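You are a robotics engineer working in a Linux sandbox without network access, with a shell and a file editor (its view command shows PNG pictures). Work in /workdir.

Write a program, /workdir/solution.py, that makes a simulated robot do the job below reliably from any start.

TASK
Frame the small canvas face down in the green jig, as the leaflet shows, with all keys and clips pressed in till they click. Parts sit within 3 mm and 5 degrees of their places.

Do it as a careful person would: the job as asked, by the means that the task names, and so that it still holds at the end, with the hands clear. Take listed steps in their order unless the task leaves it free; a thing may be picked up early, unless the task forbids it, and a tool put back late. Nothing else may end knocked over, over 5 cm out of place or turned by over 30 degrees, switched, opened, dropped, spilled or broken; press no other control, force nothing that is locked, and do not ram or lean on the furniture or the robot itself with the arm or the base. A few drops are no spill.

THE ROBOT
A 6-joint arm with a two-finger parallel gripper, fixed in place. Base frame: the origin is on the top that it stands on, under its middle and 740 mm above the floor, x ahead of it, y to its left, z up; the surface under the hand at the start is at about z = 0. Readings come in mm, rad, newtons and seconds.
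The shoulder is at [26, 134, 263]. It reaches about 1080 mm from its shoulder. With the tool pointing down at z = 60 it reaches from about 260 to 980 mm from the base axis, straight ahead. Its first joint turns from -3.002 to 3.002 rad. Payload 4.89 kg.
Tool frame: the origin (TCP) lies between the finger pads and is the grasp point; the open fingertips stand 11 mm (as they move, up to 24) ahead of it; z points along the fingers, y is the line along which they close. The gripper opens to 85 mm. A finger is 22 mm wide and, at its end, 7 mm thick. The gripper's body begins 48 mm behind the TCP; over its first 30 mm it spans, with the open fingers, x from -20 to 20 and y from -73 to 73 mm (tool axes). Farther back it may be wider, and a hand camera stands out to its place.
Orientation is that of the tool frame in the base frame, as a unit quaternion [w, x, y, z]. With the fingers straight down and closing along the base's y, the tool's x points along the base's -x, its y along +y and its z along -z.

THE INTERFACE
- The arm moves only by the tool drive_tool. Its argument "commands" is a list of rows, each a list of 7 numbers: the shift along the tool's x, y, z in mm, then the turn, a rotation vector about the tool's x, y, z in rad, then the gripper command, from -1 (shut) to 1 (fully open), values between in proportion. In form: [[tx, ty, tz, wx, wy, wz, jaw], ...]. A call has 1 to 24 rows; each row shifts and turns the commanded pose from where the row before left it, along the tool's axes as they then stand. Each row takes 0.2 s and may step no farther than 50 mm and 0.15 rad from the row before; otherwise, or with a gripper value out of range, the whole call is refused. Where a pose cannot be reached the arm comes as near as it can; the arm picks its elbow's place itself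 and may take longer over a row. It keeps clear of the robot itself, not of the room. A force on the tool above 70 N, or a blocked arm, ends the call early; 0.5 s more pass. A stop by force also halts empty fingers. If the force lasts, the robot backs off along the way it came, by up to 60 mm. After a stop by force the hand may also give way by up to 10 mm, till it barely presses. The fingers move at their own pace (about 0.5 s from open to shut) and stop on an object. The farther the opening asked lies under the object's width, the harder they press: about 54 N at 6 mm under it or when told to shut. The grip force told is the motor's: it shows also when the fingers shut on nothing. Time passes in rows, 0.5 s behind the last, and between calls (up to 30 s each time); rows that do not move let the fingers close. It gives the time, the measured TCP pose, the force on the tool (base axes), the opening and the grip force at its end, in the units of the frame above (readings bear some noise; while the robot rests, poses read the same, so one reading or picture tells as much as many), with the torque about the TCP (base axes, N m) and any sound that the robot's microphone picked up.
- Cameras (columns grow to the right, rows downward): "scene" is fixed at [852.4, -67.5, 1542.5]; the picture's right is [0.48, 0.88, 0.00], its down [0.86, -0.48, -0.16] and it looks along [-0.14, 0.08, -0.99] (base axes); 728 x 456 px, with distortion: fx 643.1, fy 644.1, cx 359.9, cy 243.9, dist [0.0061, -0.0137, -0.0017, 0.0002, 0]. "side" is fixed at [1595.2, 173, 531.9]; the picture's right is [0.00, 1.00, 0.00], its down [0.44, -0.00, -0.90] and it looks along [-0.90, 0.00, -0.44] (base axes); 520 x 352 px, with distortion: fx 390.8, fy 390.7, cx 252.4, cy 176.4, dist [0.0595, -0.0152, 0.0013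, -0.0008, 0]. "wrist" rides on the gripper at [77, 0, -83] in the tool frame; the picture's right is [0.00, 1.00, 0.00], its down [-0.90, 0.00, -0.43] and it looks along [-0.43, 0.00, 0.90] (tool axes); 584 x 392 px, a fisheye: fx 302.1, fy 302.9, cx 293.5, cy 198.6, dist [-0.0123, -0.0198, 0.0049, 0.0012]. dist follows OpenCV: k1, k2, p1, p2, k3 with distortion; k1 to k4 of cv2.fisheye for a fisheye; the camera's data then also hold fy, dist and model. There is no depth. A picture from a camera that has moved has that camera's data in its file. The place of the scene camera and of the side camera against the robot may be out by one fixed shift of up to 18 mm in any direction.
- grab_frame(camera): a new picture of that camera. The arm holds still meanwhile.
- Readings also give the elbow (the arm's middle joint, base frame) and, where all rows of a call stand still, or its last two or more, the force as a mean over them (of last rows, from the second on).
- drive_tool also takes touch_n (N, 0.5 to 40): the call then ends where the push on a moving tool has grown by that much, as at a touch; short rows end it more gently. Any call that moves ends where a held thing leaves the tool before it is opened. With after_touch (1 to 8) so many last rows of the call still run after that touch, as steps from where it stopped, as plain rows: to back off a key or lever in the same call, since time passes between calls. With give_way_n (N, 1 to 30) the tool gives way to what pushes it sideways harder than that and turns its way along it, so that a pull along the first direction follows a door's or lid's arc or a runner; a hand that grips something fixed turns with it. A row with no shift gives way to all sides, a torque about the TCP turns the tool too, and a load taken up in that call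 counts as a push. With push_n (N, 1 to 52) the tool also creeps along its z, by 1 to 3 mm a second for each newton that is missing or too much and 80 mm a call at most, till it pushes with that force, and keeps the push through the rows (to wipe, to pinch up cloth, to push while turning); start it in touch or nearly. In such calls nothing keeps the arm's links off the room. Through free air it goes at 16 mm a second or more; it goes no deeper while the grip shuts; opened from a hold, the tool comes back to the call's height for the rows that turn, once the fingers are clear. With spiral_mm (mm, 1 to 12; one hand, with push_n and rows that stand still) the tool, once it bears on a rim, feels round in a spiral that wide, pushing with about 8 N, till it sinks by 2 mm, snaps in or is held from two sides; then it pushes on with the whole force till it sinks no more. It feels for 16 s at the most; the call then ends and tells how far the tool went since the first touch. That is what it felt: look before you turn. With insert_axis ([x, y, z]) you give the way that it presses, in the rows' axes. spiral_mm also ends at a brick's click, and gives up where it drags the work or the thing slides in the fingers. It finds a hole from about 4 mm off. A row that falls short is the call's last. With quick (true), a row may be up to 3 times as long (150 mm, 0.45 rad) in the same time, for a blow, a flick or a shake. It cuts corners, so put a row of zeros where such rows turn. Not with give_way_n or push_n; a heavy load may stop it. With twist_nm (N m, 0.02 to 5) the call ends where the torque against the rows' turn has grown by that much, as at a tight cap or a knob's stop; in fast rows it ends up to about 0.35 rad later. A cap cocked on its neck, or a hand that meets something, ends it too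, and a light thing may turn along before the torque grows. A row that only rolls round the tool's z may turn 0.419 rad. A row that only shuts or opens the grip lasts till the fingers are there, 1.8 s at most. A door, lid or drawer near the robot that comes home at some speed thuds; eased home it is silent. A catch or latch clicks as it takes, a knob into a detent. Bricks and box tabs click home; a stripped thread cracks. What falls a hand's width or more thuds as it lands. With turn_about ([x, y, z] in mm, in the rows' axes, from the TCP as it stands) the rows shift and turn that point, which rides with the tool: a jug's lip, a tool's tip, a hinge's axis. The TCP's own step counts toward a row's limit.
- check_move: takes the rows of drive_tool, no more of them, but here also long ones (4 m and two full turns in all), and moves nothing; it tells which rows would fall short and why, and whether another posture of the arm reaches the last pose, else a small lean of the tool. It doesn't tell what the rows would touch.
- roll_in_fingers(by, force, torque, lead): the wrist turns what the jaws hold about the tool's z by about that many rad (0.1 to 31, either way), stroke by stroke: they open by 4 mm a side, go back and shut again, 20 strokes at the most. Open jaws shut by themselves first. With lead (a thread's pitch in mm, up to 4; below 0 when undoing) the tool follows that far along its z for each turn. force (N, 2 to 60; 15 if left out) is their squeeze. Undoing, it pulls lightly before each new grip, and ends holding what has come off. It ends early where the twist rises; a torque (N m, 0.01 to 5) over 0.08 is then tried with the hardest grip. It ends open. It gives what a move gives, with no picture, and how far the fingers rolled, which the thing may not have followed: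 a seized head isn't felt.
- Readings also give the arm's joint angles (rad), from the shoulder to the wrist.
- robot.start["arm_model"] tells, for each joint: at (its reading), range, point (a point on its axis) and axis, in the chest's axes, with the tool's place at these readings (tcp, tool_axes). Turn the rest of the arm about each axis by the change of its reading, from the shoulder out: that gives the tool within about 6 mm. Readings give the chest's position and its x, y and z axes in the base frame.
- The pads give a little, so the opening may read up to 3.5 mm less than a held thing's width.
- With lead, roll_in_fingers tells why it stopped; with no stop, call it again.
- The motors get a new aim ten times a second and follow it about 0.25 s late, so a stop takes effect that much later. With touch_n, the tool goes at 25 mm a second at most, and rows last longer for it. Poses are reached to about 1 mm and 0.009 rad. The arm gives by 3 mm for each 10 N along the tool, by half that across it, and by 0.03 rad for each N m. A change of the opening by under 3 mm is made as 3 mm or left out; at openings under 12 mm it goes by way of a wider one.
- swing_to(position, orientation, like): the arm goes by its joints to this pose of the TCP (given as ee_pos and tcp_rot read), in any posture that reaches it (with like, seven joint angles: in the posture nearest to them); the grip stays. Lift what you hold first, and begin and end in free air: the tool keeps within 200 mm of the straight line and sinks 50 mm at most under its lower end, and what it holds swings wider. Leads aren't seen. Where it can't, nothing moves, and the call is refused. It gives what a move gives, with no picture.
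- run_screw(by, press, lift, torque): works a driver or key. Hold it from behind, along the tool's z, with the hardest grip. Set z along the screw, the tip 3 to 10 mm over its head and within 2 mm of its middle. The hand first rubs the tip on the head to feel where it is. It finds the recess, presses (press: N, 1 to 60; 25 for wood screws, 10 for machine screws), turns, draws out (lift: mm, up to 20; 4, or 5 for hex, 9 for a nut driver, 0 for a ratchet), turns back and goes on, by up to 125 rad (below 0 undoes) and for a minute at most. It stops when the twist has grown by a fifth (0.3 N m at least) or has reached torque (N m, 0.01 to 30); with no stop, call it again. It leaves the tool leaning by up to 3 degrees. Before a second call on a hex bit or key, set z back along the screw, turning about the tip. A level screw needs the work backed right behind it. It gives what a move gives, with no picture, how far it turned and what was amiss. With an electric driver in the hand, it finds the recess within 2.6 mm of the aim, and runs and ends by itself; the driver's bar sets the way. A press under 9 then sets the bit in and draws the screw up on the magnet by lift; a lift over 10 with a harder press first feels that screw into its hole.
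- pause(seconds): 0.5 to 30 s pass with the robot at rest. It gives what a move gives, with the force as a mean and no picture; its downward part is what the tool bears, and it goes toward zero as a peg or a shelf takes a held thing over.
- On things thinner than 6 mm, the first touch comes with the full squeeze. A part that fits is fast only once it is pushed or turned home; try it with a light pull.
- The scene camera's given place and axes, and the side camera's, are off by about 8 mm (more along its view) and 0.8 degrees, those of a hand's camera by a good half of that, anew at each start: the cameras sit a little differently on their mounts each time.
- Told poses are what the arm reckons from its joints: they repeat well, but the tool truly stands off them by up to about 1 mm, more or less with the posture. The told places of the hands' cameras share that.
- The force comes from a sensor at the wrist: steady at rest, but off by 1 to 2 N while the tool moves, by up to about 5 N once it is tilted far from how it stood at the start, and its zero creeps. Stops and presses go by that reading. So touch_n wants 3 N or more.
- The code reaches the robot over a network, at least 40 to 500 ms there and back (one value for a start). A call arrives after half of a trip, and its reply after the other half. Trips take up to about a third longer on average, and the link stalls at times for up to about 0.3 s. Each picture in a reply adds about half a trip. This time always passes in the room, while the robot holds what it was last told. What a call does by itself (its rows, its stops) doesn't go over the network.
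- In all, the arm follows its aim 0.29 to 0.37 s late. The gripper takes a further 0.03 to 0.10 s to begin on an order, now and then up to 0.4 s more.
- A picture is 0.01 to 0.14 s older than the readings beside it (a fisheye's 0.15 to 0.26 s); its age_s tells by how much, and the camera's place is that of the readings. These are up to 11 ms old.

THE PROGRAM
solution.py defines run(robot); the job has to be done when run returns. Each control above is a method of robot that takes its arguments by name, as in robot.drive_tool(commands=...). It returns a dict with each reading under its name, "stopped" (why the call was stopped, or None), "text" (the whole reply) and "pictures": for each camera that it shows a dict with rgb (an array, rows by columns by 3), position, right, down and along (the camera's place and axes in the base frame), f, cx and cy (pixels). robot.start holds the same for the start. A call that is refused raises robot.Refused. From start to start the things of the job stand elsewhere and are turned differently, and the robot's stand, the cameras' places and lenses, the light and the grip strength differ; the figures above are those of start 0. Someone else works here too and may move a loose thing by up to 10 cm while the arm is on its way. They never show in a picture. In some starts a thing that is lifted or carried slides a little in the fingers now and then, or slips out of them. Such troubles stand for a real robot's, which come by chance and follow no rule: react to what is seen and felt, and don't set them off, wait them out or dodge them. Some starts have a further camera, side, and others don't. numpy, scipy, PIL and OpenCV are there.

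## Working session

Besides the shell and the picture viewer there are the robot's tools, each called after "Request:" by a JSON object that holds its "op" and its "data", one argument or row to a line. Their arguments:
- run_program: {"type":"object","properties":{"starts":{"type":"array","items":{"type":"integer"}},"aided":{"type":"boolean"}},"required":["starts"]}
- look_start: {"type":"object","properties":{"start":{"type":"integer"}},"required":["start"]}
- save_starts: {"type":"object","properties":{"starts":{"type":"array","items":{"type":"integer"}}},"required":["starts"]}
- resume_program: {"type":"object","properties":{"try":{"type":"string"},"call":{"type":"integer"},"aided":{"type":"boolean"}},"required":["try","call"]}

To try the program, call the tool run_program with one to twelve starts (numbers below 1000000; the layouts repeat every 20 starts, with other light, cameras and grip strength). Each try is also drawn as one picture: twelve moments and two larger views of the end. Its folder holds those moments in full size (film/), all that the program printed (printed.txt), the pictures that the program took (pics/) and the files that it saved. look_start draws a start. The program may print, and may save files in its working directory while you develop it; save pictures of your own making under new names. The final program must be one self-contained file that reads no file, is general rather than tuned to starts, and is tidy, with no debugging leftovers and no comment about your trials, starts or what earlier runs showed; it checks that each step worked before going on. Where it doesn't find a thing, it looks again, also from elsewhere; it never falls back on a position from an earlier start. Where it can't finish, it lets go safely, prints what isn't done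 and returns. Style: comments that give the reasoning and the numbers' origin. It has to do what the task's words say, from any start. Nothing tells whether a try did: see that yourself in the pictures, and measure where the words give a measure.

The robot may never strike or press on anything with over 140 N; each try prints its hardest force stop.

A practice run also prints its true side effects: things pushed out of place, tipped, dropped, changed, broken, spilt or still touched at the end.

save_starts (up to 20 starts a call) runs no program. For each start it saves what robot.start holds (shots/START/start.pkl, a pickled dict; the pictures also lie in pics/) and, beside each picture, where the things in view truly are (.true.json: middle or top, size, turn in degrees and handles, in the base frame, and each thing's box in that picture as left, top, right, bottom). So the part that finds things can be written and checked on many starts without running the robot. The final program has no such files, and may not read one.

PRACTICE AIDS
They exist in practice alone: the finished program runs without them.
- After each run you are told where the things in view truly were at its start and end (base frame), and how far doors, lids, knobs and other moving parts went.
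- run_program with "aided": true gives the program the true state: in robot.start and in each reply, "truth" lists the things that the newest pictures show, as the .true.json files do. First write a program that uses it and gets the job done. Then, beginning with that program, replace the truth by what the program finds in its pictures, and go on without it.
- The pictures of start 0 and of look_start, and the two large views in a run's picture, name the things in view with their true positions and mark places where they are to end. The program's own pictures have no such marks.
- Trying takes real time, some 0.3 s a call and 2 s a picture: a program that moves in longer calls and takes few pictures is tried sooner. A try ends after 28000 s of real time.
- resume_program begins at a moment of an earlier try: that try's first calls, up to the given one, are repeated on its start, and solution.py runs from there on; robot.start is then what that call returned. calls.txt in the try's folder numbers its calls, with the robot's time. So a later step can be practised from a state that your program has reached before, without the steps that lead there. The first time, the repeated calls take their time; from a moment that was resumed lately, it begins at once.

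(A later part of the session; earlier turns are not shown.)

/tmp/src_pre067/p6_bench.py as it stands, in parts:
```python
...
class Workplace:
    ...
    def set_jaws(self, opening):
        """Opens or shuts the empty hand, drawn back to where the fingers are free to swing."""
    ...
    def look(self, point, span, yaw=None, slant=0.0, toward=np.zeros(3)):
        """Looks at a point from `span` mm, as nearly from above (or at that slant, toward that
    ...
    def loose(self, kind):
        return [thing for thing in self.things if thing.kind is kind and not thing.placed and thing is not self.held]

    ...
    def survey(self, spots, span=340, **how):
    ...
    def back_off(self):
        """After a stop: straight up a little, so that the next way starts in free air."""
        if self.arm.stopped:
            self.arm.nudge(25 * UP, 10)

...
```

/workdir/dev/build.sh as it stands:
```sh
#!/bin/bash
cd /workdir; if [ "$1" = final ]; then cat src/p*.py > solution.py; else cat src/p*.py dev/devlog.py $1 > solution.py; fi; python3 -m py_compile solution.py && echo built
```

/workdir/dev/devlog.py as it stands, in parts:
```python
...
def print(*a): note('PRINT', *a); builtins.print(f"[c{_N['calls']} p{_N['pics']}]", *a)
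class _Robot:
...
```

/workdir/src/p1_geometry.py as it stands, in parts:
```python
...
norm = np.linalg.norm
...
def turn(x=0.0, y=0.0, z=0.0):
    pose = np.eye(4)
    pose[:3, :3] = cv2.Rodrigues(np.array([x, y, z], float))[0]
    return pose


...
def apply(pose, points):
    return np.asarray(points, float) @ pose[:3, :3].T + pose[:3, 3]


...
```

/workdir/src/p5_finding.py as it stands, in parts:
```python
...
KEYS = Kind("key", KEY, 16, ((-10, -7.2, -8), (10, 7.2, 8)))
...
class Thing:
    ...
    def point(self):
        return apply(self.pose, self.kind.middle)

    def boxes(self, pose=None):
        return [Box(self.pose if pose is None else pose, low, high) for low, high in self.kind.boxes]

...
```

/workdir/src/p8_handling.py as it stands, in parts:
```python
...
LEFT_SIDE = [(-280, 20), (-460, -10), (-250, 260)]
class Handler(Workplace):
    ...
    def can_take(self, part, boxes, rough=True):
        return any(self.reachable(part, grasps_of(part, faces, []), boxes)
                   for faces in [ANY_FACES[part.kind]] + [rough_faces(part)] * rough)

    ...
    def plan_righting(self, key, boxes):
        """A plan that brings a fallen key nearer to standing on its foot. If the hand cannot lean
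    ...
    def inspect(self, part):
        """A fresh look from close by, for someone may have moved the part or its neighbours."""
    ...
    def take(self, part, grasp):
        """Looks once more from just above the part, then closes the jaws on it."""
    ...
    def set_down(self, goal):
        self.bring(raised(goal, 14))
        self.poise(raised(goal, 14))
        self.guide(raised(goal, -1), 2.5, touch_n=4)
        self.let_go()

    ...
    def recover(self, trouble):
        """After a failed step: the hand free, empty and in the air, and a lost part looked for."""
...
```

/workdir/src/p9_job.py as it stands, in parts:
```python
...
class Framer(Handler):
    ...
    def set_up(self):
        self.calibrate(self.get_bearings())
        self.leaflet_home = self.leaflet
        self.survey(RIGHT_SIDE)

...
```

```bash
cd /workdir; cat src/p3*; sed -n 1,200p src/p6*
```

```text
# ----------------------------------------------------------------------------------------
# Pictures
# ----------------------------------------------------------------------------------------

def wiggle(x):
    """A small change of pose: three shifts, then three turns."""
    return shift(*x[:3]) @ turn(*x[3:6])


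class View:
    """One picture with its camera. `mount` corrects the told place of the camera."""

    def __init__(self, picture, mount=np.eye(4), gain=1.0):
        self.rgb = picture["rgb"].astype(np.float32) * np.float32(gain)
        self.overexposed = picture["rgb"].max(2) >= 245
        self.told = np.eye(4)
        self.told[:3] = np.column_stack([picture[k] for k in ("right", "down", "along", "position")])
        self.pose = self.told @ mount
        self.focal = np.array([picture["f"], picture.get("fy", picture["f"])])
        self.middle = np.array([picture["cx"], picture["cy"]])
        self.bend = picture.get("dist", np.zeros(5))
        self.fisheye = picture.get("model") == "fisheye"
        rows, columns = np.indices(self.rgb.shape[:2])
        # The fisheye's picture fades to black a little over 1 rad from its axis.
        self.usable = (np.hypot(columns - self.middle[0], rows - self.middle[1])
                       < 1.02 * self.focal[0]).astype(np.uint8)
        self.usable[:3] = self.usable[-3:] = self.usable[:, :3] = self.usable[:, -3:] = 0
        self.field = self.usable  # what the hand leaves in view
        self.channels = {}

    def project(self, points, pose=None):
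        pose = self.pose if pose is None else pose
        p = (points - pose[:3, 3]) @ pose[:3, :3]
        off, k = np.hypot(p[..., 0], p[..., 1]) + 1e-9, self.bend
        angle = np.minimum(np.arctan2(off, p[..., 2]), 1.4)
        if self.fisheye:
            a = angle * angle
            radius = angle * (1 + a * (k[0] + a * (k[1] + a * (k[2] + a * k[3]))))
        else:
            radius = np.tan(angle)  # the fixed camera only gives first guesses
        return self.middle + self.focal * p[..., :2] * (radius / off)[..., None]

    def scale(self, point):
        """Pixels to the mm at a point."""
        return self.focal[0] / norm(point - self.pose[:3, 3])

    def hide(self, points, margin=3):
        hull = cv2.convexHull(self.project(points).round().astype(np.int32))
        cv2.fillConvexPoly(self.usable, hull, 0)
        cv2.polylines(self.usable, [hull], True, 0, 2 * margin + 1)

    def hide_sheet(self, box):
        """Piece by piece, as the lens bends a long edge."""
        count = np.ceil(box.half / 35).astype(int)
        for piece in lattice(*map(range, count)):
            corners = (2 * (piece + lattice([0, 1], [0, 1], [0, 1])) / count - 1) * box.half
            self.hide(apply(box.pose, corners), 1)

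    def hide_hand(self, tool, opening):
        fingers = finger_points(opening)
        for side in (-1, 1):
            self.hide(apply(tool, fingers[side * fingers[:, 1] > 0]))
            linkage = lattice([-18, 18], side * np.array([opening / 2 + 3, opening / 2 + 32]),
                              [finger_reach(opening) - 37, -60])
            self.hide(apply(tool, linkage))
        self.hide(apply(tool, lattice([-20, 20], [-60, 60], [-48, -60])))
        self.field = self.usable.copy()

    def shows(self, pixels):
        column, row = np.moveaxis(pixels.round().astype(int), -1, 0)
        return self.usable[row.clip(0, len(self.usable) - 1), column.clip(0, self.usable.shape[1] - 1)] > 0

    def channel(self, mix):
        """The picture in a colour mix: weights for red, green and blue, or a function of the view."""
        if not callable(mix):
            return self.rgb @ np.float32(mix)
        if mix not in self.channels:
            self.channels[mix] = mix(self)
        return self.channels[mix]

    def from_above(self, image, points):
        """The image as it lies on a grid of points, and where that is in view."""
        pixels = self.project(points).astype(np.float32)
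        return cv2.remap(image, pixels[..., 0], pixels[..., 1], cv2.INTER_LINEAR), self.shows(pixels)


def ground_grid(pose, size, cell):
    """Points of a grid round a pose; columns run along its x, rows along its y."""
    x, y = (np.arange(-round(s / 2 / cell), round(s / 2 / cell) + 1) * cell for s in size)
    return apply(pose, np.dstack([*np.meshgrid(x, y), np.zeros((len(y), len(x)))]))


class Outline:
    """Edges of a thing's flat faces, as points with their outward directions. The face is
    the brighter side of each edge in the colour mix. `holes` are dark within, and single
    `lines` have the face on their left. With `pale_sides` an edge does not show where the
    side below it is in view."""

    def __init__(self, mix, faces, holes=(), lines=(), spacing=8.0, pale_sides=False):
        self.mix, self.faces, self.holes, self.pale_sides = mix, faces, holes, pale_sides
        edges = [(a, b, UP) for a, b in np.array(lines, float)]
        for corners, sign in [(f, 1) for f in faces] + [(h, -1) for h in holes]:
            following = np.roll(corners, -1, 0)
            edges += [(a, b, sign * np.cross(corners, following).sum(0)) for a, b in zip(corners, following)]
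        points, outward = [], []
        for a, b, normal in edges:
            count = max(1, round(norm(b - a) / min(spacing, max(2.5, norm(b - a) / 4))))
            out = np.cross(b - a, normal)
            points += [a + (b - a) * t for t in np.linspace(0, 1, count + 2)[1:-1]]
            outward += [out / norm(out)] * count
        self.points, self.outward = np.array(points), np.array(outward)


def find_edges(view, image, points, outward, along, reach):
    """For points on a model's edges: the picture's edges within `reach` mm of them.
    Returns the places, the edges' normals, and which points were seen and found."""
    pixels = view.project(points)
    tangent = view.project(points + 0.5 * along) - pixels
    normal = tangent[:, ::-1] * [1, -1] / norm(tangent, axis=1, keepdims=True)
    stride = np.sum(normal * (view.project(points + outward) - pixels), 1)
    normal *= np.sign(stride)[:, None]
    span = np.clip(np.abs(stride) * reach, 1.5, 30.0)
    steps = np.arange(-math.ceil(span.max()) - 2, math.ceil(span.max()) + 2.1, 0.5)
    probes = pixels[:, None] + normal[:, None] * steps[:, None]
    profile = map_coordinates(image, [probes[..., 1], probes[..., 0]], order=1, mode="nearest")
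    drop = profile[:, :-4] - profile[:, 4:]  # over 2 pixels
    steps = steps[2:-2]
    peak = (drop >= np.roll(drop, 1, 1)) & (drop > np.roll(drop, -1, 1)) & (np.abs(steps) <= span[:, None])
    best = np.argmax(peak * drop * (1 - 0.4 * (steps / span[:, None]) ** 2).clip(0), 1).clip(1, len(steps) - 2)
    index = np.arange(len(points))
    before, top, after = (drop[index, best + k] for k in (-1, 0, 1))
    offset = steps[best] + 0.25 * (before - after) / np.minimum(before - 2 * top + after, -1e-6)
    seen = view.shows(pixels)
    places = pixels + normal * offset.clip(-31, 31)[:, None]
    # An edge must drop by a sixth of the bright side, which grain and wood figure do not.
    found = seen & peak[index, best] & (top > 0.16 * profile[index, best] + 3) & view.shows(places)
    return places, normal, seen, found


def fit_outline(outline, pose, views, leeway, reaches=(6, 3, 1.5, 1.5), mount_leeway=None):
    """Moves a pose till the outline lies on the edges in the views. `leeway` is how far each
    of its six freedoms is expected to be off; `mount_leeway` frees the camera's mount too.
    Returns the pose, the share of the visible edge points that agree, and the mount's change."""
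    spread = np.r_[leeway, np.zeros(6) if mount_leeway is None else mount_leeway]
    free = np.flatnonzero(spread)
    images = [cv2.GaussianBlur(view.channel(outline.mix), (0, 0), 0.7) for view in views]
    x, share = np.zeros(12), 0.0
    for reach in reaches:
        now, mount = pose @ wiggle(x), wiggle(x[6:])
        points, outward = apply(now, outline.points), outline.outward @ now[:3, :3].T
        edges = []
        for view, image in zip(views, images):
            kept, view.pose = view.pose, view.pose @ mount
            places, normal, seen, found = find_edges(view, image, points, outward, np.cross(now[:3, 2], outward), reach)
            if outline.pale_sides:
                seen &= np.sum((view.pose[:3, 3] - points) * outward, 1) < 0
            edges.append((places, normal, seen, found & seen))
            view.pose = kept

        def misses(x):
            points, mount = apply(pose @ wiggle(x), outline.points), wiggle(x[6:])
            return np.concatenate([np.sum((view.project(points[found], view.pose @ mount) - places[found])
                                          * normal[found], 1)
                                   for view, (places, normal, _, found) in zip(views, edges)])

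        miss = misses(x)
        if len(miss) < 8:
            return pose, 0.0, np.eye(4)
        slopes = np.column_stack([(misses(x + 0.01 * spread[k] * np.eye(12)[k]) - miss) / 0.01 for k in free])
        step = np.zeros(len(free))
        for width in np.geomspace(max(0.5, reach), 0.4, 8):  # outliers lose weight bit by bit
            weight = 4 / (1 + ((miss + slopes @ step) / width) ** 2) / (1 + width ** 2)
            step = -np.linalg.solve(slopes.T * weight @ slopes + np.eye(len(free)),
                                    slopes.T * weight @ miss + x[free] / spread[free])
        x[free] += step * spread[free]
        share = np.sum(np.abs(misses(x)) < 1.2) / sum(seen.sum() for _, _, seen, _ in edges)
    return pose @ wiggle(x), share, wiggle(x[6:])


# ----------------------------------------------------------------------------------------
# The workplace: what stands where, looking about and getting about
# ----------------------------------------------------------------------------------------

SIGHT = np.array([-math.sin(rad(18)), 0, math.cos(rad(18))])  # middle of the view past the fingers
DETOURS = [(0, 0), (260, 40), (0, -130), (-230, -110), (380, 200)]  # round the leaflet, in the jig's axes
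COUNT = {LONG: 2, SHORT: 2, RACK: 1, PICTURE: 1, KEYS: 4, CLIPS: 4}


def leaflet_boxes(pose, doubt):
    """Board, foot and the struts behind the board, grown by the doubt in their place."""
    half = BOARD_WIDTH / 2
    return [Box(pose @ BOARD, (-half, 0, -3), (half, BOARD_LENGTH, 0), doubt),
            Box(pose, (-half - doubt, -doubt, 0), (half + doubt, FOOT_DEPTH + doubt, 3)),
            Box(pose, (-half + 60, 100, 0), (half - 60, 165, 170))]


def smallest_gap(boxes, centres, radii):
    """For each pose's balls, the smallest gap to the boxes; beyond 50 mm is of no interest."""
    gap = np.full(len(centres), 50.0)
    low, high = (centres - radii[:, None]).min(0), (centres + radii[:, None]).max(0)
    for box in boxes:
        near = np.all((low < box.pose[:3, 3] + box.extent + 12) & (high > box.pose[:3, 3] - box.extent - 12), 1)
        if near.any():
            gap = np.minimum(gap, (box.gap(centres[:, near]) - radii[near]).min(1))
    return gap


class Workplace:
    def __init__(self, robot):
        self.robot, self.arm = robot, Arm(robot)
        self.mount, self.gain = np.eye(4), 1.0
        self.jig = self.leaflet = None
        self.doubt = 15.0  # in the leaflet's place, till the camera is calibrated
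        self.things = []
        self.held = self.grasp = None  # the part in the hand, and the tool's pose in its axes

    # ---- room to move

    def fixtures(self):
        """The jig, the robot's base plate and the chest behind the bench (160 high)."""
        blocks = [Box(self.jig, *np.sort([low * corner, high * corner], 0)) for corner in lattice([-1, 1], [-1, 1], [1])
                  for low, high in ((np.array([105, 125, 0]), np.array([174, 144, BLOCK_TOP])),
                                    (np.array([155, 75, 0]), np.array([174, 144, BLOCK_TOP])))]
        return blocks + [Box(self.jig, (-180, -150, 0), (180, 150, PLATE_TOP)), BASE_PLATE,
                         Box(self.jig, (-410, 472, 0), (410, 1100, 165))]

    def boxes(self, *skip, leaflet=True):
        boxes = self.fixtures() + (leaflet_boxes(self.leaflet, self.doubt) if leaflet else [])
        return boxes + [box for thing in self.things if thing.credit > 0.66 and thing not in (*skip, self.held)
                        for box in thing.boxes()]

    def swing_range(self, boxes):
        """How far the first joint can turn either way before the shoulder, which sticks out
        at the height of the leaflet's top, would meet something."""
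        now = posture(self.arm.aim[None])[0][0, 0]
        swings = now + 0.01 * np.arange(-300, 301)
        shoulder = SHOULDER + SHOULDER_OFFSET * np.c_[-np.sin(swings), np.cos(swings), 0 * swings]
        gap = np.min([box.gap(shoulder) for box in boxes if box.pose[2, 3] + box.extent[2] > 160], 0)
        blocked = swings[gap < min(SHOULDER_RADIUS + LINK_MARGIN, gap[300] - 0.5)]
        return blocked[blocked < now].max(initial=-3), blocked[blocked > now].min(initial=3)

    def room(self, poses, opening, boxes, spare=0.0, load=np.zeros((0, 3))):
        """The smallest gap between the robot and anything else at each pose; -99 out of range.
        The hand, and the points of a load (tool frame), are taken `spare` mm larger."""
        poses = np.asarray(poses)
        joints, links, sizes = posture(poses)
        least, most = self.swing_range(boxes)
        valid = np.flatnonzero(in_range(joints) & (joints[:, 0] > least) & (joints[:, 0] < most))
        gap = np.full(len(poses), -99.0)
        if len(valid):
            hand = np.vstack([hand_balls(opening), at_height(load, 0)])
            points = hand[:, :3] @ poses[valid, :3, :3].transpose(0, 2, 1) + poses[valid, None, :3, 3]
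            centres, radii = np.concatenate([links[valid], points], 1), np.r_[sizes + LINK_MARGIN, hand[:, 3] + spare]
            height = (centres[..., 2] - radii).min(1)
            gap[valid] = np.minimum(smallest_gap(boxes, centres, radii), np.where(height < 0, height, np.inf))
            own = np.flatnonzero(hand[:, 3])
            balls = np.concatenate([links[valid, -WRIST_BALLS:], points[:, own]], 1)
            gap[valid[~clear_of_itself(links[valid], balls, np.r_[sizes[-WRIST_BALLS:], hand[own, 3]])]] = -99.0
        return gap

    def ground_at(self, point):
        """Height of what a small part would lie on there."""
        boxes = self.fixtures()[:-2] + leaflet_boxes(self.leaflet, -8)[1:2]
        boxes += [box for thing in self.things if not thing.kind.small and thing is not self.held
                  for box in thing.boxes()]
        heights = np.arange(0.0, 60.0, 0.5)
        column = np.c_[np.tile(point[:2], (len(heights), 1)), heights]
        return heights[np.min([box.gap(column) for box in boxes], 0) <= 0.01].max(initial=0.0)

    def routes(self, start, goal, hanging, room):
        """Lists of stops between two poses, the low and direct ones first: a part that slips
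        should not fall far. `hanging` are the points of hand and load, in the tool frame."""
        def lifted(pose, height):
            return raised(pose, max(0.0, height - apply(pose, hanging)[:, 2].min()))

        def bearing(point):
            return math.atan2(*(point - SHOULDER)[1::-1])

        @lru_cache(None)
        def over(end, height):
            """The stop over an end; where straight up is tight, the hand backs out along its
            fingers. If the end itself is tight, the way out may be as tight."""
            pose = (start, goal)[end]
            least = min(room([pose], 0), 0) - 0.5
            stops = (lifted(pose @ shift(z=-back), height) for back in (0, 40, 80))
            tight = None
            for stop in (stop for stop in stops if room(line(pose, stop, 15.0), 0) >= least):
                if room([stop], 5) >= 0:
                    return stop
                tight = stop if tight is None else tight
            return tight

        low = 32.0 if self.held else 56.0  # over mouldings on the bench; over clips on the frame
        middle = tool_poses(posture(np.array([start, goal]))[0].mean(0)[None])[0]
        detours = list(apply(self.jig, at_height(DETOURS, 0)))
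        for heights, vias in (((low, 45, 56, 90), [None]), ((45, 70), detours), ((170, 310), [None] + detours)):
            for height in sorted({max(h, low) for h in heights}):
                for first, last in dict.fromkeys([(height, height), (low, height), (height, low)]):
                    up, top = over(0, first), over(1, last)
                    for via in vias if up is not None and top is not None else ():
                        if via is None:
                            yield [up, top]
                            continue
                        for like in (middle, start, goal):
                            attitude = turn(z=bearing(via) - bearing(like[:3, 3])) @ like
                            yield [up, lifted(moved(attitude, via + UP * min(up[2, 3], top[2, 3])), height), top]

    def travel(self, goal):
        """Goes to a pose in free air by a way on which nothing is touched."""
        arm = self.arm
        arm.rezero()
        opening, boxes = max(arm.width, 0.0), self.boxes()
        load = self.held.points(inv(self.grasp)) if self.held else np.zeros((0, 3))
        hanging = np.vstack([finger_points(opening), load])
        step, angle = (30.0, 0.1) if self.held else (45.0, 0.13)

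        def room(poses, spare):
            return self.room(poses, opening, boxes, spare, load).min()

        refusals = 0
        for stops in self.routes(arm.aim, goal, hanging, room):
            if not np.isfinite(posture(np.array(stops))[0]).all():
                continue
            # The arm lags 0.3 s and cuts corners, so it halts for a row at each.
            across = [pose for a, b in zip(stops, stops[1:]) for pose in (*glide(a, b, hanging, step, angle), b)]
            if room(across, 5) < min(0.0, room(stops[:1], 5) - 0.5, max(room(stops[-1:], 5) - 0.5, -4)):
                continue
            path = [*line(arm.aim, stops[0], 20.0), stops[0]] * int(distance(arm.aim, stops[0]) > 0.5) + across
            path += [stops[-1], *line(stops[-1], goal, 15.0)] * int(distance(stops[-1], goal) > 0.5)
            if arm.can_follow(path):
                arm.follow(path)
                return
            refusals += 1
            if refusals > 5:
                break
        raise Failed("no clear way")

    def set_jaws(self, opening):
        """Opens or shuts the empty hand, drawn back to where the fingers are free to swing."""
        arm, boxes = self.arm, self.boxes()
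        stops = [raised(arm.aim @ shift(z=-back), up)
                 for up, back in sorted(lattice([0, 15, 35, 70], [0, 30, 60]), key=sum)]
        if opening != arm.opening:
            gaps = np.min([self.room(stops, width, boxes, 2) for width in np.linspace(arm.opening, opening, 8)], 0)
            least = min(self.room([arm.aim], arm.opening, boxes)[0], 0) - 0.5
            for stop, gap in zip(stops, gaps) if gaps[0] <= 0 else ():
                if gap > 0 and self.room(line(arm.aim, stop, 15.0), arm.opening, boxes).min() >= least:
                    arm.move(stop, 20)
                    break
            arm.grip(opening)

    # ---- looking

    def snap(self):
        """A picture from the hand. It is up to 0.26 s old, so the arm rests first."""
        self.arm.rest(1)
        view = View(self.robot.grab_frame(camera="wrist")["pictures"]["wrist"], self.mount, self.gain)
        view.hide_hand(self.arm.pose, self.arm.width)
        return view

    def look(self, point, span, yaw=None, slant=0.0, toward=np.zeros(3)):
        """Looks at a point from `span` mm, as nearly from above (or at that slant, toward that
        side) as the room allows, else from farther off. A yaw says which way is up in the picture."""
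        poses, costs = [], []
        for heading, lean in lattice(np.radians(range(0, 360, 15)), np.radians([-68, -55, -42, -30, -18, -5, 8, 22])):
            pose = hand_pose((0, 0, 0), heading, lean)
            wanted = norm(turn_between(self.arm.aim, pose)) * 0.1 if yaw is None else 1 - math.cos(heading - yaw)
            wanted += abs(abs(lean + rad(18)) - slant) - toward @ pose[:3, :3] @ SIGHT
            for far in (1.0, 1.35, 1.8):
                poses.append(moved(pose, point - pose[:3, :3] @ (HAND_CAMERA + far * span * SIGHT)))
                costs.append(wanted + 1.2 * (far - 1))
        costs = np.where(self.room(poses, self.arm.opening, self.boxes(), 6) > 0, costs, np.inf)
        for _ in range(4):
            if not np.isfinite(costs.min()):
                break
            pose = poses[costs.argmin()]
            try:
                self.travel(pose)
                return self.snap()
```

```bash
cd /workdir; sed -n 200,374p src/p6*; cat > /tmp/x5.py <<'EOF'


def run(robot):
    f = Framer(_Robot(robot)); f.set_up(); f.survey(LEFT_SIDE)
    def truth(key):
        ts = [t for t in f.truth or [] if 'key' in t['name']]
        return min(ts, key=lambda t: norm(t['centre'] - key.point))['tilt'] if ts else None
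    def collect(key):
        f.set_jaws(85)
        x, y, z = key.pose[:3, :3].T
        sides = [apply(turn(z=a), s * y) for s in (1, -1) for a in (0, 0.35, -0.35)] if abs(z[2]) > 0.7 else [z, -z]
        for side in sides:
            try:
                v = f.look(key.point, 85, slant=0.7, toward=side)
                with open('foot.pkl', 'ab') as o: pickle.dump((v.index, key.pose, truth(key)), o)
            except Failed as e:
                print(str(e)[:60]); f.back_off()
    keys = [k for k in f.loose(KEYS) if k.best > 0.9 and f.can_take(k, f.boxes(k), False)]
    key = keys[0]
    f.inspect(key); collect(key)
    foot = -key.pose[:3, 2]          # the true foot, by reckoning
    for _ in range(6):
        try:
            if key.pose[:3, 2] @ foot < 0: key.pose = key.pose @ turn(y=math.pi)   # z toward the foot: rights it upside down
            if key.pose[2, 2] > 0.98: break
            plan = f.plan_righting(key, f.boxes(key))
            if not plan: print('no plan'); return
            f.take(key, plan.grasp); f.set_down(plan.goal)
            foot = key.pose[:3, 2].copy()
            f.inspect(key)
            if key.pose[:3, 2] @ foot > 0: key.pose = key.pose @ turn(y=math.pi)   # true pose: foot at -z
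            builtins.print(key.point.round(), key.pose[2, :3].round(2), truth(key))
            collect(key)
        except Failed as e:
            print(str(e)[:60]); f.recover(str(e)); return
EOF
dev/build.sh /tmp/x5.py
```

```text
                return self.snap()
            except Failed:
                if self.arm.stopped:
                    raise
                costs[[distance(pose, other) < 0.4 * span for other in poses]] = np.inf
        raise Failed("no place to look from")

    def screen(self, view, kind):
        """Takes the leaflet out of a picture: it is as white as a key, and has clips printed on it.
        Only its blank foot stays for clips, which may lie on it. The base plate goes too, as it may
        hide a moulding's end."""
        view.usable = view.field.copy()
        for box in leaflet_boxes(self.leaflet, 1.5)[:1 if kind is CLIPS else 2] + [BASE_PLATE]:
            view.hide_sheet(box)
        return view

    def hanging_clip(self, view, point):
        """The pose of a clip near a point that hangs with its tab on a ledge and its pin over the
        edge, or None. From above it mirrors the lamp and is as pale as wood, so only edges tell."""
        heights = {self.ground_at(point + spot) for spot in circle(0, 0, 18, 0, 8)}
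        for height in sorted(height for height in heights if height >= PIN_LENGTH):
            pose = find_tab(view, find_knob(view, np.r_[point[:2], height]) - UP)
            if pose is not None:
                under_pin, under_tab = (self.ground_at(apply(pose, x * X)) for x in (0, 20))
                if under_tab == height and under_pin <= height - PIN_LENGTH:
                    return pose
        return None

    def loose(self, kind):
        return [thing for thing in self.things if thing.kind is kind and not thing.placed and thing is not self.held]

    def update(self, view, kinds=COUNT, focus=None):
        """Brings the list of loose things up to date with what a picture shows well."""
        def well_seen(thing):
            points = np.vstack([thing.points(), thing.point + lattice([-20, 20], [-20, 20], [0])])
            return (view.shows(view.project(points)).mean() > 0.95 and not hidden(thing.point)
                    and norm((thing.point - view.pose[:3, 3])[:2]) < 0.6 * view.pose[2, 3])

        def hidden(point):
            ray = np.linspace(point, view.pose[:3, 3], 60)
            return min(box.gap(ray).min() for box in leaflet_boxes(self.leaflet, 4) + [BASE_PLATE]) < 4

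        def ruled_out(kind, point):
            sight = (point - view.pose[:3, 3]) / norm(point - view.pose[:3, 3])
            known = [(thing.point, 17) for thing in self.things if thing.placed and thing.kind is kind]
            known += [(key.point, 10) for key in self.loose(KEYS) if key.view is view and key.match > 0.85]
            known += [(screw, 6) for screw in apply(self.jig, SCREWS)]
            return any(norm(np.cross(spot - point, sight)) < radius for spot, radius in known)

        def merge(found, sorts):
            for new in found:
                new.sure = well_seen(new)
            for old in sorted((thing for kind in sorts for thing in self.loose(kind)), key=lambda t: t is not focus):
                same = [new for new in found if new.kind is old.kind and norm(new.point - old.point) < old.kind.apart]
                if same:
                    new = same[0]
                    found.remove(new)
                    if new.sure or old is focus or new.match > old.match and not old.sure:
                        old.seen(new.pose, new.match)
                        old.sure, old.view = new.sure, view
                elif well_seen(old) and not (old.kind.small and (old.doubts or old is focus)):
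                    self.things.remove(old)  # doubtful spots are kept, or they would be found anew
            self.things += found
            for kind in sorts:  # with all of a kind accounted for, poor matches are something else
                if sum(t.kind is kind and (t.placed or t.sure and t.credit > 0.88) for t in self.things) >= COUNT[kind]:
                    self.things = [t for t in self.things
                                   if t not in self.loose(kind) or t.credit > 0.88 or t.doubts or t is focus]

        large = [kind for kind in kinds if not kind.small]
        if large:
            taken = self.fixtures()[:8] + [box for thing in self.things if thing.placed for box in thing.boxes()]
            merge(find_large(self.screen(view, large[0]), self.jig, large, taken), large)
        for kind in kinds:
            if kind.small:
                merge(find_small(self.screen(view, kind), self.jig, kind, self.ground_at, ruled_out), [kind])

    def survey(self, spots, span=340, **how):
        self.set_jaws(85)
        for x, y in spots:
            try:
                self.update(self.look(apply(self.jig, (x, y, 0)), span, **how))
            except Failed as trouble:
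                print("could not look at a part of the bench:", trouble)
                self.back_off()

    def back_off(self):
        """After a stop: straight up a little, so that the next way starts in free air."""
        if self.arm.stopped:
            self.arm.nudge(25 * UP, 10)

    # ---- first bearings

    def look_round(self, swing):
        """Three pictures all round from 420 mm up, well above the leaflet. Only the hand rolls:
        a swing of the arm could push the leaflet over with the shoulder."""
        arm = self.arm

        def lookout(angle, roll):
            return shift(*SHOULDER[:2]) @ turn(z=angle) @ hand_pose((520, SIDE_OFFSET, 420), roll)

        now = posture(arm.pose[None])[0][0]
        arm.move(raised(arm.aim, max(0.0, 340 - arm.aim[2, 3])))
        arm.move(lookout(now[0], -now[5]))
        rolls = np.array([-2.1, 0, 2.1]) * (1 if now[5] > 0 else -1)
        count = 1 + math.ceil(max(abs(swing - now[0]) / 0.08, abs(rolls[0] + now[5]) / 0.1))
        arm.follow([lookout(*x) for x in np.linspace((now[0], -now[5]), (swing, rolls[0]), count)])
        views = []
        for roll in rolls:
            arm.move(lookout(swing, roll))
            views.append(self.snap())
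        return views

    def regrade(self, views, factor):
        self.gain = self.gain * factor
        for view in views:
            view.rgb *= np.float32(factor)

    def get_bearings(self):
        """Finds the jig and the leaflet. The bench's grey then sets the pictures' brightness,
        and the leaflet's paper their white."""
        self.arm.grip(85)
        swing = posture(self.arm.pose[None])[0][0, 0]
        for _ in range(4):
            views = self.look_round(swing)
            self.jig = find_jig(views)
            if self.jig is not None:
                # From a little left of the jig the leaflet's face is seen, not its back.
                beside = math.atan2(*(self.jig[:3, 3] - SHOULDER)[1::-1]) + 0.15
                if swing <= beside + 0.1:
                    break
                swing = beside
            else:
                swing += math.copysign(0.4, 0.5 - swing)  # on toward the middle of the bench
        if self.jig is None:
            raise Failed("the jig was not found")
        around = ground_grid(self.jig, (700, 430), 6.0)
        greys = [grey[shown] for grey, shown in (view.from_above(view.channel((0, 1, 0)), around) for view in views)]
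        self.regrade(views, BENCH_GREY / np.percentile(np.concatenate(greys), 20))
        self.leaflet, _ = find_leaflet(views, self.jig)
        page = ground_grid(self.leaflet @ BOARD @ shift(y=BOARD_LENGTH / 2), (BOARD_WIDTH - 40, BOARD_LENGTH - 40), 10)
        paper = np.vstack([rgb[shown] for rgb, shown in (view.from_above(view.rgb, page) for view in views)])
        paper = np.median(paper[paper[:, 1] >= np.median(paper[:, 1])], 0) if len(paper) else np.ones(3)
        self.regrade(views, paper[1] / paper)
        if apply(inv(self.jig), self.leaflet[:3, 3])[1] < 0:
            self.jig = self.jig @ turn(z=math.pi)
        return views

    def calibrate(self, views):
        """The hand camera sits about 5 mm and half a degree off its told place. The jig's
        blocks, seen from all round, near and far, show by how much. Looks that are barred by
        the doubt in the leaflet's place are made up for once that is known better."""
        plan = [((0, 0), 300, 0, 0), ((140, 110), 150, 0.8, 0.4), ((0, 0), 270, 1.6, 0.3),  # spot, span, yaw, slant
                ((140, -110), 150, -0.6, 0), ((0, 0), 270, -1.6, 0.3), ((140, -110), 150, -2.6, 0.4),
                ((0, 0), 300, -3.1, 0)]
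        high, views = views, list(views)
        for _ in range(2):
            barred = []
            for (x, y), span, yaw, slant in plan:
                try:
                    views.append(self.look(apply(self.jig, (x, y, BLOCK_TOP)), span, yaw_of(self.jig) + yaw, slant))
                except Failed:
                    self.back_off()
                    barred.append(((x, y), span, yaw, slant))
            self.jig, share, change = fit_outline(JIG, self.jig, views, (8, 8, 0, 0, 0, 0.03),
                                                  (10, 8, 5, 3, 2, 1.5, 1.5), (5, 5, 5, 0.01, 0.01, 0.01))
            self.mount = self.mount @ change
            for view in views:
                view.pose = view.told @ self.mount
            self.leaflet, _ = find_leaflet(high, self.jig, self.leaflet)
            self.doubt, plan = 4.0, barred
        if share < 0.6:
            raise Failed("the camera could not be calibrated on the jig")
        return views


built
```

Request:
{"op": "run_program", "data": {
  "starts": [3,6,9,12,79,84,103,136,50,82],
  "aided": true
}}

```text
start 3: the program ran to its end; ended at 339 s after 206 calls; force stops 0; side effects: none; picture: runs/069_start3/film.png
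truly, at the start (base frame, mm): long frame moulding middle [409.0, -15.0, 12.0], turned 137.0 degrees; short frame moulding middle [318.0, -176.0, 12.0], turned 132.0 degrees; long frame moulding middle [323.0, -67.0, 12.0], turned -49.0 degrees; short frame moulding middle [231.0, -244.0, 12.0], turned -58.0 degrees; small canvas middle [865.0, 347.0, 9.0], turned 44.0 degrees; dovetail key middle [492.0, 309.0, 8.0], turned 71.0 degrees; canvas clip middle [455.0, 497.0, 7.0], turned 23.0 degrees; dovetail key middle [551.0, 406.0, 8.0], turned -131.0 degrees; canvas clip middle [796.0, 489.0, 7.0], turned -42.0 degrees; dovetail key middle [684.0, 315.0, 8.0], turned 42.0 degrees; canvas clip middle [612.0, 654.0, 7.0], turned 99.0 degrees; dovetail key middle [837.0, 634.0, 8.0], turned -113.0 degrees; canvas clip middle [927.0, 541.0, 7.0], turned -34.0 degrees; leaflet middle [297.0, 334.0, 133.0], turned 48.0 degrees; proof sheet middle [0.0, 707.0, 160.0], its own corners [[179.0, 738.0, 160.0], [31.0, 886.0, 160.0], [-179.0, 676.0, 160.0], [-31.0, 528.0, 160.0]], 100% lying open
truly, at the end (base frame, mm): long frame moulding middle [409.0, -15.0, 12.0], turned 137.0 degrees; short frame moulding middle [318.0, -176.0, 12.0], turned 132.0 degrees; long frame moulding middle [323.0, -67.0, 12.0], turned -49.0 degrees; short frame moulding middle [231.0, -244.0, 12.0], turned -58.0 degrees; small canvas middle [865.0, 347.0, 9.0], turned 44.0 degrees; dovetail key middle [492.0, 309.0, 8.0], turned 71.0 degrees; canvas clip middle [455.0, 497.0, 7.0], turned 23.0 degrees; dovetail key middle [551.0, 406.0, 8.0], turned -131.0 degrees; canvas clip middle [796.0, 489.0, 7.0], turned -42.0 degrees; dovetail key middle [550.0, 466.0, 8.0], turned 73.0 degrees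; canvas clip middle [612.0, 654.0, 7.0], turned 99.0 degrees; dovetail key middle [837.0, 634.0, 8.0], turned -113.0 degrees; canvas clip middle [927.0, 541.0, 7.0], turned -34.0 degrees; clip holder middle [693.0, 523.0, 8.0], turned 45.0 degrees; leaflet middle [297.0, 334.0, 133.0], turned 48.0 degrees
[550. 467.   7.] [0. 1. 0.] 90
[549. 467.   8.] [-0.  0. -1.] 180

start 6: the program ran to its end; ended at 314 s after 202 calls; force stops 0; side effects: none; picture: runs/069_start6/film.png
truly, at the start (base frame, mm): long frame moulding middle [292.0, 162.0, 12.0], turned -178.0 degrees; short frame moulding middle [379.0, 12.0, 12.0], turned -179.0 degrees; long frame moulding middle [339.0, 84.0, 12.0], turned -4.0 degrees; short frame moulding middle [389.0, -88.0, 12.0], turned 17.0 degrees; small canvas middle [430.0, 815.0, 9.0], turned -66.0 degrees; dovetail key middle [512.0, 633.0, 8.0], turned -28.0 degrees; canvas clip middle [434.0, 635.0, 7.0], turned -68.0 degrees; dovetail key middle [331.0, 621.0, 8.0], turned 121.0 degrees; canvas clip middle [237.0, 875.0, 7.0], turned -157.0 degrees; dovetail key middle [20.0, 736.0, 8.0], turned 114.0 degrees; canvas clip middle [141.0, 499.0, 7.0], turned 57.0 degrees; dovetail key middle [241.0, 665.0, 8.0], turned -160.0 degrees; canvas clip middle [267.0, 721.0, 7.0], turned -75.0 degrees
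truly, at the end (base frame, mm): long frame moulding middle [292.0, 162.0, 12.0], turned -178.0 degrees; short frame moulding middle [379.0, 12.0, 12.0], turned -179.0 degrees; long frame moulding middle [339.0, 84.0, 12.0], turned -4.0 degrees; short frame moulding middle [389.0, -88.0, 12.0], turned 17.0 degrees; small canvas middle [430.0, 815.0, 9.0], turned -66.0 degrees; dovetail key middle [505.0, 640.0, 8.0], turned 93.0 degrees; canvas clip middle [434.0, 635.0, 7.0], turned -68.0 degrees; dovetail key middle [331.0, 621.0, 8.0], turned 121.0 degrees; canvas clip middle [237.0, 875.0, 7.0], turned -157.0 degrees; dovetail key middle [20.0, 736.0, 8.0], turned 114.0 degrees; canvas clip middle [141.0, 499.0, 7.0], turned 57.0 degrees; dovetail key middle [241.0, 665.0, 8.0], turned -160.0 degrees; canvas clip middle [267.0, 721.0, 7.0], turned -75.0 degrees; clip holder middle [170.0, 760.0, 8.0], turned 90.0 degrees
[505. 639.   7.] [0. 1. 0.] 90
[505. 639.   8.] [-0.  0. -1.] 180

start 9: the program ran to its end; ended at 271 s after 189 calls; force stops 0; side effects: none; picture: runs/069_start9/film.png
truly, at the start (base frame, mm): long frame moulding middle [323.0, 272.0, 12.0], turned -10.0 degrees; short frame moulding middle [352.0, 109.0, 12.0], turned 180.0 degrees; long frame moulding middle [377.0, 184.0, 12.0], turned 2.0 degrees; short frame moulding middle [393.0, 43.0, 12.0], turned 4.0 degrees; small canvas middle [465.0, 872.0, 9.0], turned -89.0 degrees; dovetail key middle [291.0, 965.0, 8.0], turned 119.0 degrees; canvas clip middle [176.0, 461.0, 7.0], turned 30.0 degrees; dovetail key middle [234.0, 748.0, 8.0], turned 12.0 degrees; canvas clip middle [-17.0, 777.0, 7.0], turned 113.0 degrees; dovetail key middle [290.0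, 804.0, 8.0], turned 73.0 degrees; canvas clip middle [71.0, 694.0, 7.0], turned 67.0 degrees; dovetail key middle [277.0, 900.0, 8.0], turned -75.0 degrees; canvas clip middle [98.0, 755.0, 7.0], turned -10.0 degrees; leaflet middle [8.0, 430.0, 133.0], turned 97.0 degrees
truly, at the end (base frame, mm): long frame moulding middle [323.0, 272.0, 12.0], turned -10.0 degrees; short frame moulding middle [352.0, 109.0, 12.0], turned 180.0 degrees; long frame moulding middle [377.0, 184.0, 12.0], turned 2.0 degrees; short frame moulding middle [393.0, 43.0, 12.0], turned 4.0 degrees; small canvas middle [465.0, 872.0, 9.0], turned -89.0 degrees; dovetail key middle [291.0, 965.0, 8.0], turned 119.0 degrees; canvas clip middle [176.0, 461.0, 7.0], turned 30.0 degrees; dovetail key middle [234.0, 748.0, 8.0], turned 12.0 degrees; canvas clip middle [-17.0, 777.0, 7.0], turned 113.0 degrees; dovetail key middle [446.0, -20.0, 8.0], turned 28.0 degrees; canvas clip middle [71.0, 694.0, 7.0], turned 67.0 degrees; dovetail key middle [277.0, 900.0, 8.0], turned -75.0 degrees; canvas clip middle [98.0, 755.0, 7.0], turned -10.0 degrees
[447. -20.   7.] [-0.  1. -0.] 90
[447. -20.   8.] [-0.  0. -1.] 180

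start 12: the program ran to its end; ended at 280 s after 206 calls; force stops 0; side effects: none; picture: runs/069_start12/film.png
truly, at the start (base frame, mm): long frame moulding middle [350.0, 160.0, 12.0], turned 179.0 degrees; short frame moulding middle [391.0, 12.0, 12.0], turned -179.0 degrees; long frame moulding middle [321.0, 94.0, 12.0], turned 2.0 degrees; short frame moulding middle [418.0, -68.0, 12.0], turned -1.0 degrees; small canvas middle [426.0, 749.0, 9.0], turned 90.0 degrees; dovetail key middle [275.0, 779.0, 8.0], turned -113.0 degrees; canvas clip middle [127.0, 443.0, 7.0], turned 154.0 degrees; dovetail key middle [267.0, 670.0, 8.0], turned -61.0 degrees; canvas clip middle [58.0, 892.0, 7.0], turned 76.0 degrees; dovetail key middle [93.0, 716.0, 8.0], turned 96.0 degrees; canvas clip middle [267.0, 586.0, 9.0], turned 70.0 degrees; dovetail key middle [121.0, 561.0, 8.0], turned -150.0 degrees; canvas clip middle [27.0, 685.0, 7.0], turned 128.0 degrees; leaflet middle [-14.0, 410.0, 133.0], turned 91.0 degrees; clip holder middle [170.0, 760.0, 8.0], turned 90.0 degrees
truly, at the end (base frame, mm): long frame moulding middle [350.0, 160.0, 12.0], turned 179.0 degrees; short frame moulding middle [391.0, 12.0, 12.0], turned -179.0 degrees; long frame moulding middle [321.0, 94.0, 12.0], turned 2.0 degrees; short frame moulding middle [418.0, -68.0, 12.0], turned -1.0 degrees; small canvas middle [426.0, 749.0, 9.0], turned 90.0 degrees; dovetail key middle [275.0, 779.0, 8.0], turned -113.0 degrees; canvas clip middle [127.0, 443.0, 7.0], turned 154.0 degrees; dovetail key middle [267.0, 670.0, 8.0], turned -61.0 degrees; canvas clip middle [58.0, 892.0, 7.0], turned 76.0 degrees; dovetail key middle [93.0, 716.0, 8.0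], turned 96.0 degrees; canvas clip middle [267.0, 586.0, 9.0], turned 70.0 degrees; dovetail key middle [145.0, 500.0, 8.0], turned -119.0 degrees; canvas clip middle [27.0, 685.0, 7.0], turned 128.0 degrees; leaflet middle [-14.0, 410.0, 133.0], turned 91.0 degrees; clip holder middle [170.0, 760.0, 8.0], turned 90.0 degrees
[145. 499.   7.] [-0.  1. -0.] 90
[145. 499.   8.] [-0.  0. -1.] 180

start 79: the program ran to its end; ended at 316 s after 213 calls; force stops 0; side effects: none; picture: runs/069_start79/film.png
truly, at the start (base frame, mm): long frame moulding middle [439.0, -44.0, 12.0], turned 138.0 degrees; short frame moulding middle [263.0, -116.0, 12.0], turned 135.0 degrees; long frame moulding middle [339.0, -94.0, 12.0], turned -47.0 degrees; short frame moulding middle [237.0, -251.0, 12.0], turned -31.0 degrees; small canvas middle [934.0, 397.0, 9.0], turned 59.0 degrees; dovetail key middle [517.0, 382.0, 8.0], turned -85.0 degrees; canvas clip middle [514.0, 565.0, 7.0], turned 9.0 degrees; dovetail key middle [677.0, 317.0, 8.0], turned -49.0 degrees; canvas clip middle [713.0, 379.0, 7.0], turned -111.0 degrees; dovetail key middle [588.0, 640.0, 8.0], turned 0.0 degrees; canvas clip middle [652.0, 638.0, 7.0], turned -43.0 degrees; dovetail key middle [832.0, 256.0, 8.0], turned -43.0 degrees; canvas clip middle [795.0, 225.0, 7.0], turned 11.0 degrees; leaflet middle [301.0, 406.0, 133.0], turned 45.0 degrees; clip holder middle [693.0, 523.0, 8.0], turned 45.0 degrees
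truly, at the end (base frame, mm): 
[478. 342.   7.] [0. 1. 0.] 90
[477. 343.   8.] [-0.  0. -1.] None

start 84: the program ran to its end; ended at 379 s after 243 calls; force stops 0; side effects: none; picture: runs/069_start84/film.png
truly, at the start (base frame, mm): long frame moulding middle [397.0, 0.0, 12.0], turned 134.0 degrees; short frame moulding middle [295.0, -144.0, 12.0], turned 133.0 degrees; long frame moulding middle [348.0, -76.0, 12.0], turned -41.0 degrees; short frame moulding middle [278.0, -290.0, 12.0], turned -32.0 degrees; small canvas middle [917.0, 339.0, 9.0], turned -145.0 degrees; dovetail key middle [653.0, 364.0, 8.0], turned -10.0 degrees; canvas clip middle [501.0, 469.0, 7.0], turned 49.0 degrees; dovetail key middle [842.0, 476.0, 8.0], turned -50.0 degrees; canvas clip middle [707.0, 644.0, 7.0], turned -109.0 degrees; dovetail key middle [888.0, 545.0, 8.0], turned 97.0 degrees; canvas clip middle [811.0, 193.0, 7.0], turned 69.0 degrees; dovetail key middle [505.0, 575.0, 8.0], turned 30.0 degrees; canvas clip middle [765.0, 409.0, 7.0], turned -133.0 degrees; leaflet middle [297.0, 297.0, 133.0], turned 41.0 degrees; clip holder middle [728.0, 488.0, 8.0], turned 45.0 degrees
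truly, at the end (base frame, mm): 
[596. 508.   7.] [-0.  1. -0.] 90
[556. 406.   7.] [-0.  1. -0.] 90
[558. 412.   8.] [-0.  0. -1.] None

start 103: the program ran to its end; ended at 275 s after 198 calls; force stops 0; side effects: none; picture: runs/069_start103/film.png
truly, at the start (base frame, mm): long frame moulding middle [409.0, -15.0, 12.0], turned 137.0 degrees; short frame moulding middle [318.0, -176.0, 12.0], turned 132.0 degrees; long frame moulding middle [323.0, -67.0, 12.0], turned -49.0 degrees; short frame moulding middle [231.0, -244.0, 12.0], turned -58.0 degrees; small canvas middle [865.0, 347.0, 9.0], turned 44.0 degrees; dovetail key middle [492.0, 309.0, 8.0], turned 71.0 degrees; canvas clip middle [455.0, 497.0, 7.0], turned 23.0 degrees; dovetail key middle [551.0, 406.0, 8.0], turned -131.0 degrees; canvas clip middle [796.0, 489.0, 7.0], turned -42.0 degrees; dovetail key middle [684.0, 315.0, 8.0], turned 42.0 degrees; canvas clip middle [612.0, 654.0, 7.0], turned 99.0 degrees; dovetail key middle [837.0, 634.0, 8.0], turned -113.0 degrees; canvas clip middle [927.0, 541.0, 7.0], turned -34.0 degrees; leaflet middle [297.0, 334.0, 133.0], turned 48.0 degrees
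truly, at the end (base frame, mm): long frame moulding middle [409.0, -15.0, 12.0], turned 137.0 degrees; short frame moulding middle [318.0, -176.0, 12.0], turned 132.0 degrees; long frame moulding middle [323.0, -67.0, 12.0], turned -49.0 degrees; short frame moulding middle [231.0, -244.0, 12.0], turned -58.0 degrees; small canvas middle [878.0, 288.0, 9.0], turned 44.0 degrees; dovetail key middle [492.0, 309.0, 8.0], turned 71.0 degrees; canvas clip middle [455.0, 497.0, 7.0], turned 23.0 degrees; dovetail key middle [551.0, 406.0, 8.0], turned -131.0 degrees; canvas clip middle [796.0, 489.0, 7.0], turned -42.0 degrees; dovetail key middle [550.0, 467.0, 8.0], turned 71.0 degrees; canvas clip middle [612.0, 654.0, 7.0], turned 99.0 degrees; dovetail key middle [837.0, 634.0, 8.0], turned -113.0 degrees; canvas clip middle [927.0, 541.0, 7.0], turned -34.0 degrees; clip holder middle [693.0, 523.0, 8.0], turned 45.0 degrees; leaflet middle [297.0, 334.0, 133.0], turned 48.0 degrees
[550. 468.   7.] [0. 1. 0.] 90
[550. 468.   8.] [-0.  0. -1.] 180

start 136: the program ran to its end; ended at 175 s after 124 calls; force stops 0; side effects: none; picture: runs/069_start136/film.png
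truly, at the start (base frame, mm): long frame moulding middle [372.0, 155.0, 12.0], turned -4.0 degrees; short frame moulding middle [353.0, 11.0, 12.0], turned -176.0 degrees; long frame moulding middle [334.0, 80.0, 12.0], turned 0.0 degrees; short frame moulding middle [369.0, -111.0, 12.0], turned 4.0 degrees; small canvas middle [426.0, 773.0, 9.0], turned 96.0 degrees; dovetail key middle [129.0, 453.0, 8.0], turned -39.0 degrees; canvas clip middle [127.0, 622.0, 7.0], turned 47.0 degrees; dovetail key middle [280.0, 619.0, 8.0], turned -26.0 degrees; canvas clip middle [376.0, 586.0, 9.0], turned 70.0 degrees; dovetail key middle [128.0, 935.0, 8.0], turned 0.0 degrees; canvas clip middle [36.0, 673.0, 7.0], turned -63.0 degrees; dovetail key middle [107.0, 891.0, 8.0], turned 6.0 degrees; canvas clip middle [257.0, 737.0, 7.0], turned 13.0 degrees
truly, at the end (base frame, mm): long frame moulding middle [372.0, 155.0, 12.0], turned -4.0 degrees; short frame moulding middle [353.0, 11.0, 12.0], turned -176.0 degrees; long frame moulding middle [334.0, 80.0, 12.0], turned 0.0 degrees; short frame moulding middle [369.0, -111.0, 12.0], turned 4.0 degrees; small canvas middle [426.0, 773.0, 9.0], turned 96.0 degrees; dovetail key middle [142.0, 485.0, 8.0], turned -127.0 degrees; canvas clip middle [127.0, 622.0, 7.0], turned 47.0 degrees; dovetail key middle [280.0, 619.0, 8.0], turned -26.0 degrees; canvas clip middle [376.0, 586.0, 9.0], turned 70.0 degrees; dovetail key middle [128.0, 935.0, 8.0], turned 0.0 degrees; canvas clip middle [36.0, 673.0, 7.0], turned -63.0 degrees; dovetail key middle [107.0, 891.0, 8.0], turned 6.0 degrees; canvas clip middle [257.0, 737.0, 7.0], turned 13.0 degrees; leaflet middle [-14.0, 406.0, 133.0], turned 90.0 degrees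; clip holder middle [170.0, 760.0, 8.0], turned 90.0 degrees
[c118 p25] stopped in row 20: the held thing left the tool; the command

start 50: the program ran to its end; ended at 333 s after 197 calls; force stops 0; side effects: none; picture: runs/069_start50/film.png
truly, at the start (base frame, mm): long frame moulding middle [369.0, 240.0, 12.0], turned 51.0 degrees; short frame moulding middle [289.0, -138.0, 12.0], turned 133.0 degrees; long frame moulding middle [310.0, -18.0, 12.0], turned -57.0 degrees; short frame moulding middle [249.0, -217.0, 12.0], turned -41.0 degrees; small canvas middle [870.0, 380.0, 9.0], turned -132.0 degrees; dovetail key middle [774.0, 237.0, 8.0], turned -179.0 degrees; canvas clip middle [861.0, 606.0, 7.0], turned -4.0 degrees; dovetail key middle [502.0, 388.0, 8.0], turned -122.0 degrees; canvas clip middle [705.0, 640.0, 7.0], turned -41.0 degrees; dovetail key middle [759.0, 499.0, 8.0], turned 124.0 degrees; canvas clip middle [675.0, 396.0, 7.0], turned -92.0 degrees; dovetail key middle [550.0, 493.0, 8.0], turned -57.0 degrees; canvas clip middle [734.0, 440.0, 7.0], turned -138.0 degrees; leaflet middle [280.0, 373.0, 133.0], turned 44.0 degrees; clip holder middle [693.0, 523.0, 8.0], turned 45.0 degrees
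truly, at the end (base frame, mm): 
[518. 383.   7.] [-0.  1. -0.] 90
[561. 538.   8.] [-0.  0. -1.] None

start 82: the program ran to its end; ended at 202 s after 109 calls; force stops 0; side effects: none; picture: runs/069_start82/film.png
truly, at the start (base frame, mm): long frame moulding middle [396.0, -88.0, 12.0], turned 139.0 degrees; short frame moulding middle [273.0, -205.0, 12.0], turned -44.0 degrees; long frame moulding middle [306.0, -115.0, 12.0], turned -42.0 degrees; short frame moulding middle [252.0, -322.0, 12.0], turned -46.0 degrees; small canvas middle [864.0, 338.0, 9.0], turned 139.0 degrees; dovetail key middle [703.0, 279.0, 8.0], turned -150.0 degrees; canvas clip middle [523.0, 416.0, 7.0], turned -67.0 degrees; dovetail key middle [857.0, 163.0, 8.0], turned -45.0 degrees; canvas clip middle [546.0, 543.0, 7.0], turned 34.0 degrees; dovetail key middle [458.0, 228.0, 8.0], turned 167.0 degrees; canvas clip middle [772.0, 594.0, 7.0], turned 73.0 degrees; dovetail key middle [558.0, 455.0, 8.0], turned -53.0 degrees; canvas clip middle [596.0, 342.0, 7.0], turned 177.0 degrees; clip holder middle [693.0, 453.0, 8.0], turned 45.0 degrees; leaflet middle [279.0, 229.0, 133.0], turned 54.0 degrees
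truly, at the end (base frame, mm): long frame moulding middle [396.0, -88.0, 12.0], turned 139.0 degrees; short frame moulding middle [273.0, -205.0, 12.0], turned -44.0 degrees; long frame moulding middle [306.0, -115.0, 12.0], turned -42.0 degrees; short frame moulding middle [252.0, -322.0, 12.0], turned -46.0 degrees; small canvas middle [864.0, 338.0, 9.0], turned 139.0 degrees; dovetail key middle [703.0, 279.0, 8.0], turned -150.0 degrees; canvas clip middle [523.0, 416.0, 7.0], turned -67.0 degrees; dovetail key middle [857.0, 163.0, 8.0], turned -45.0 degrees; canvas clip middle [546.0, 543.0, 7.0], turned 34.0 degrees; dovetail key middle [520.0, 303.0, 8.0], turned 164.0 degrees; canvas clip middle [772.0, 594.0, 7.0], turned 73.0 degrees; dovetail key middle [558.0, 455.0, 8.0], turned -53.0 degrees; canvas clip middle [596.0, 342.0, 7.0], turned 177.0 degrees; leaflet middle [279.0, 229.0, 133.0], turned 54.0 degrees; clip holder middle [693.0, 453.0, 8.0], turned 45.0 degrees
[c109 p25] a key was not where it had been
```

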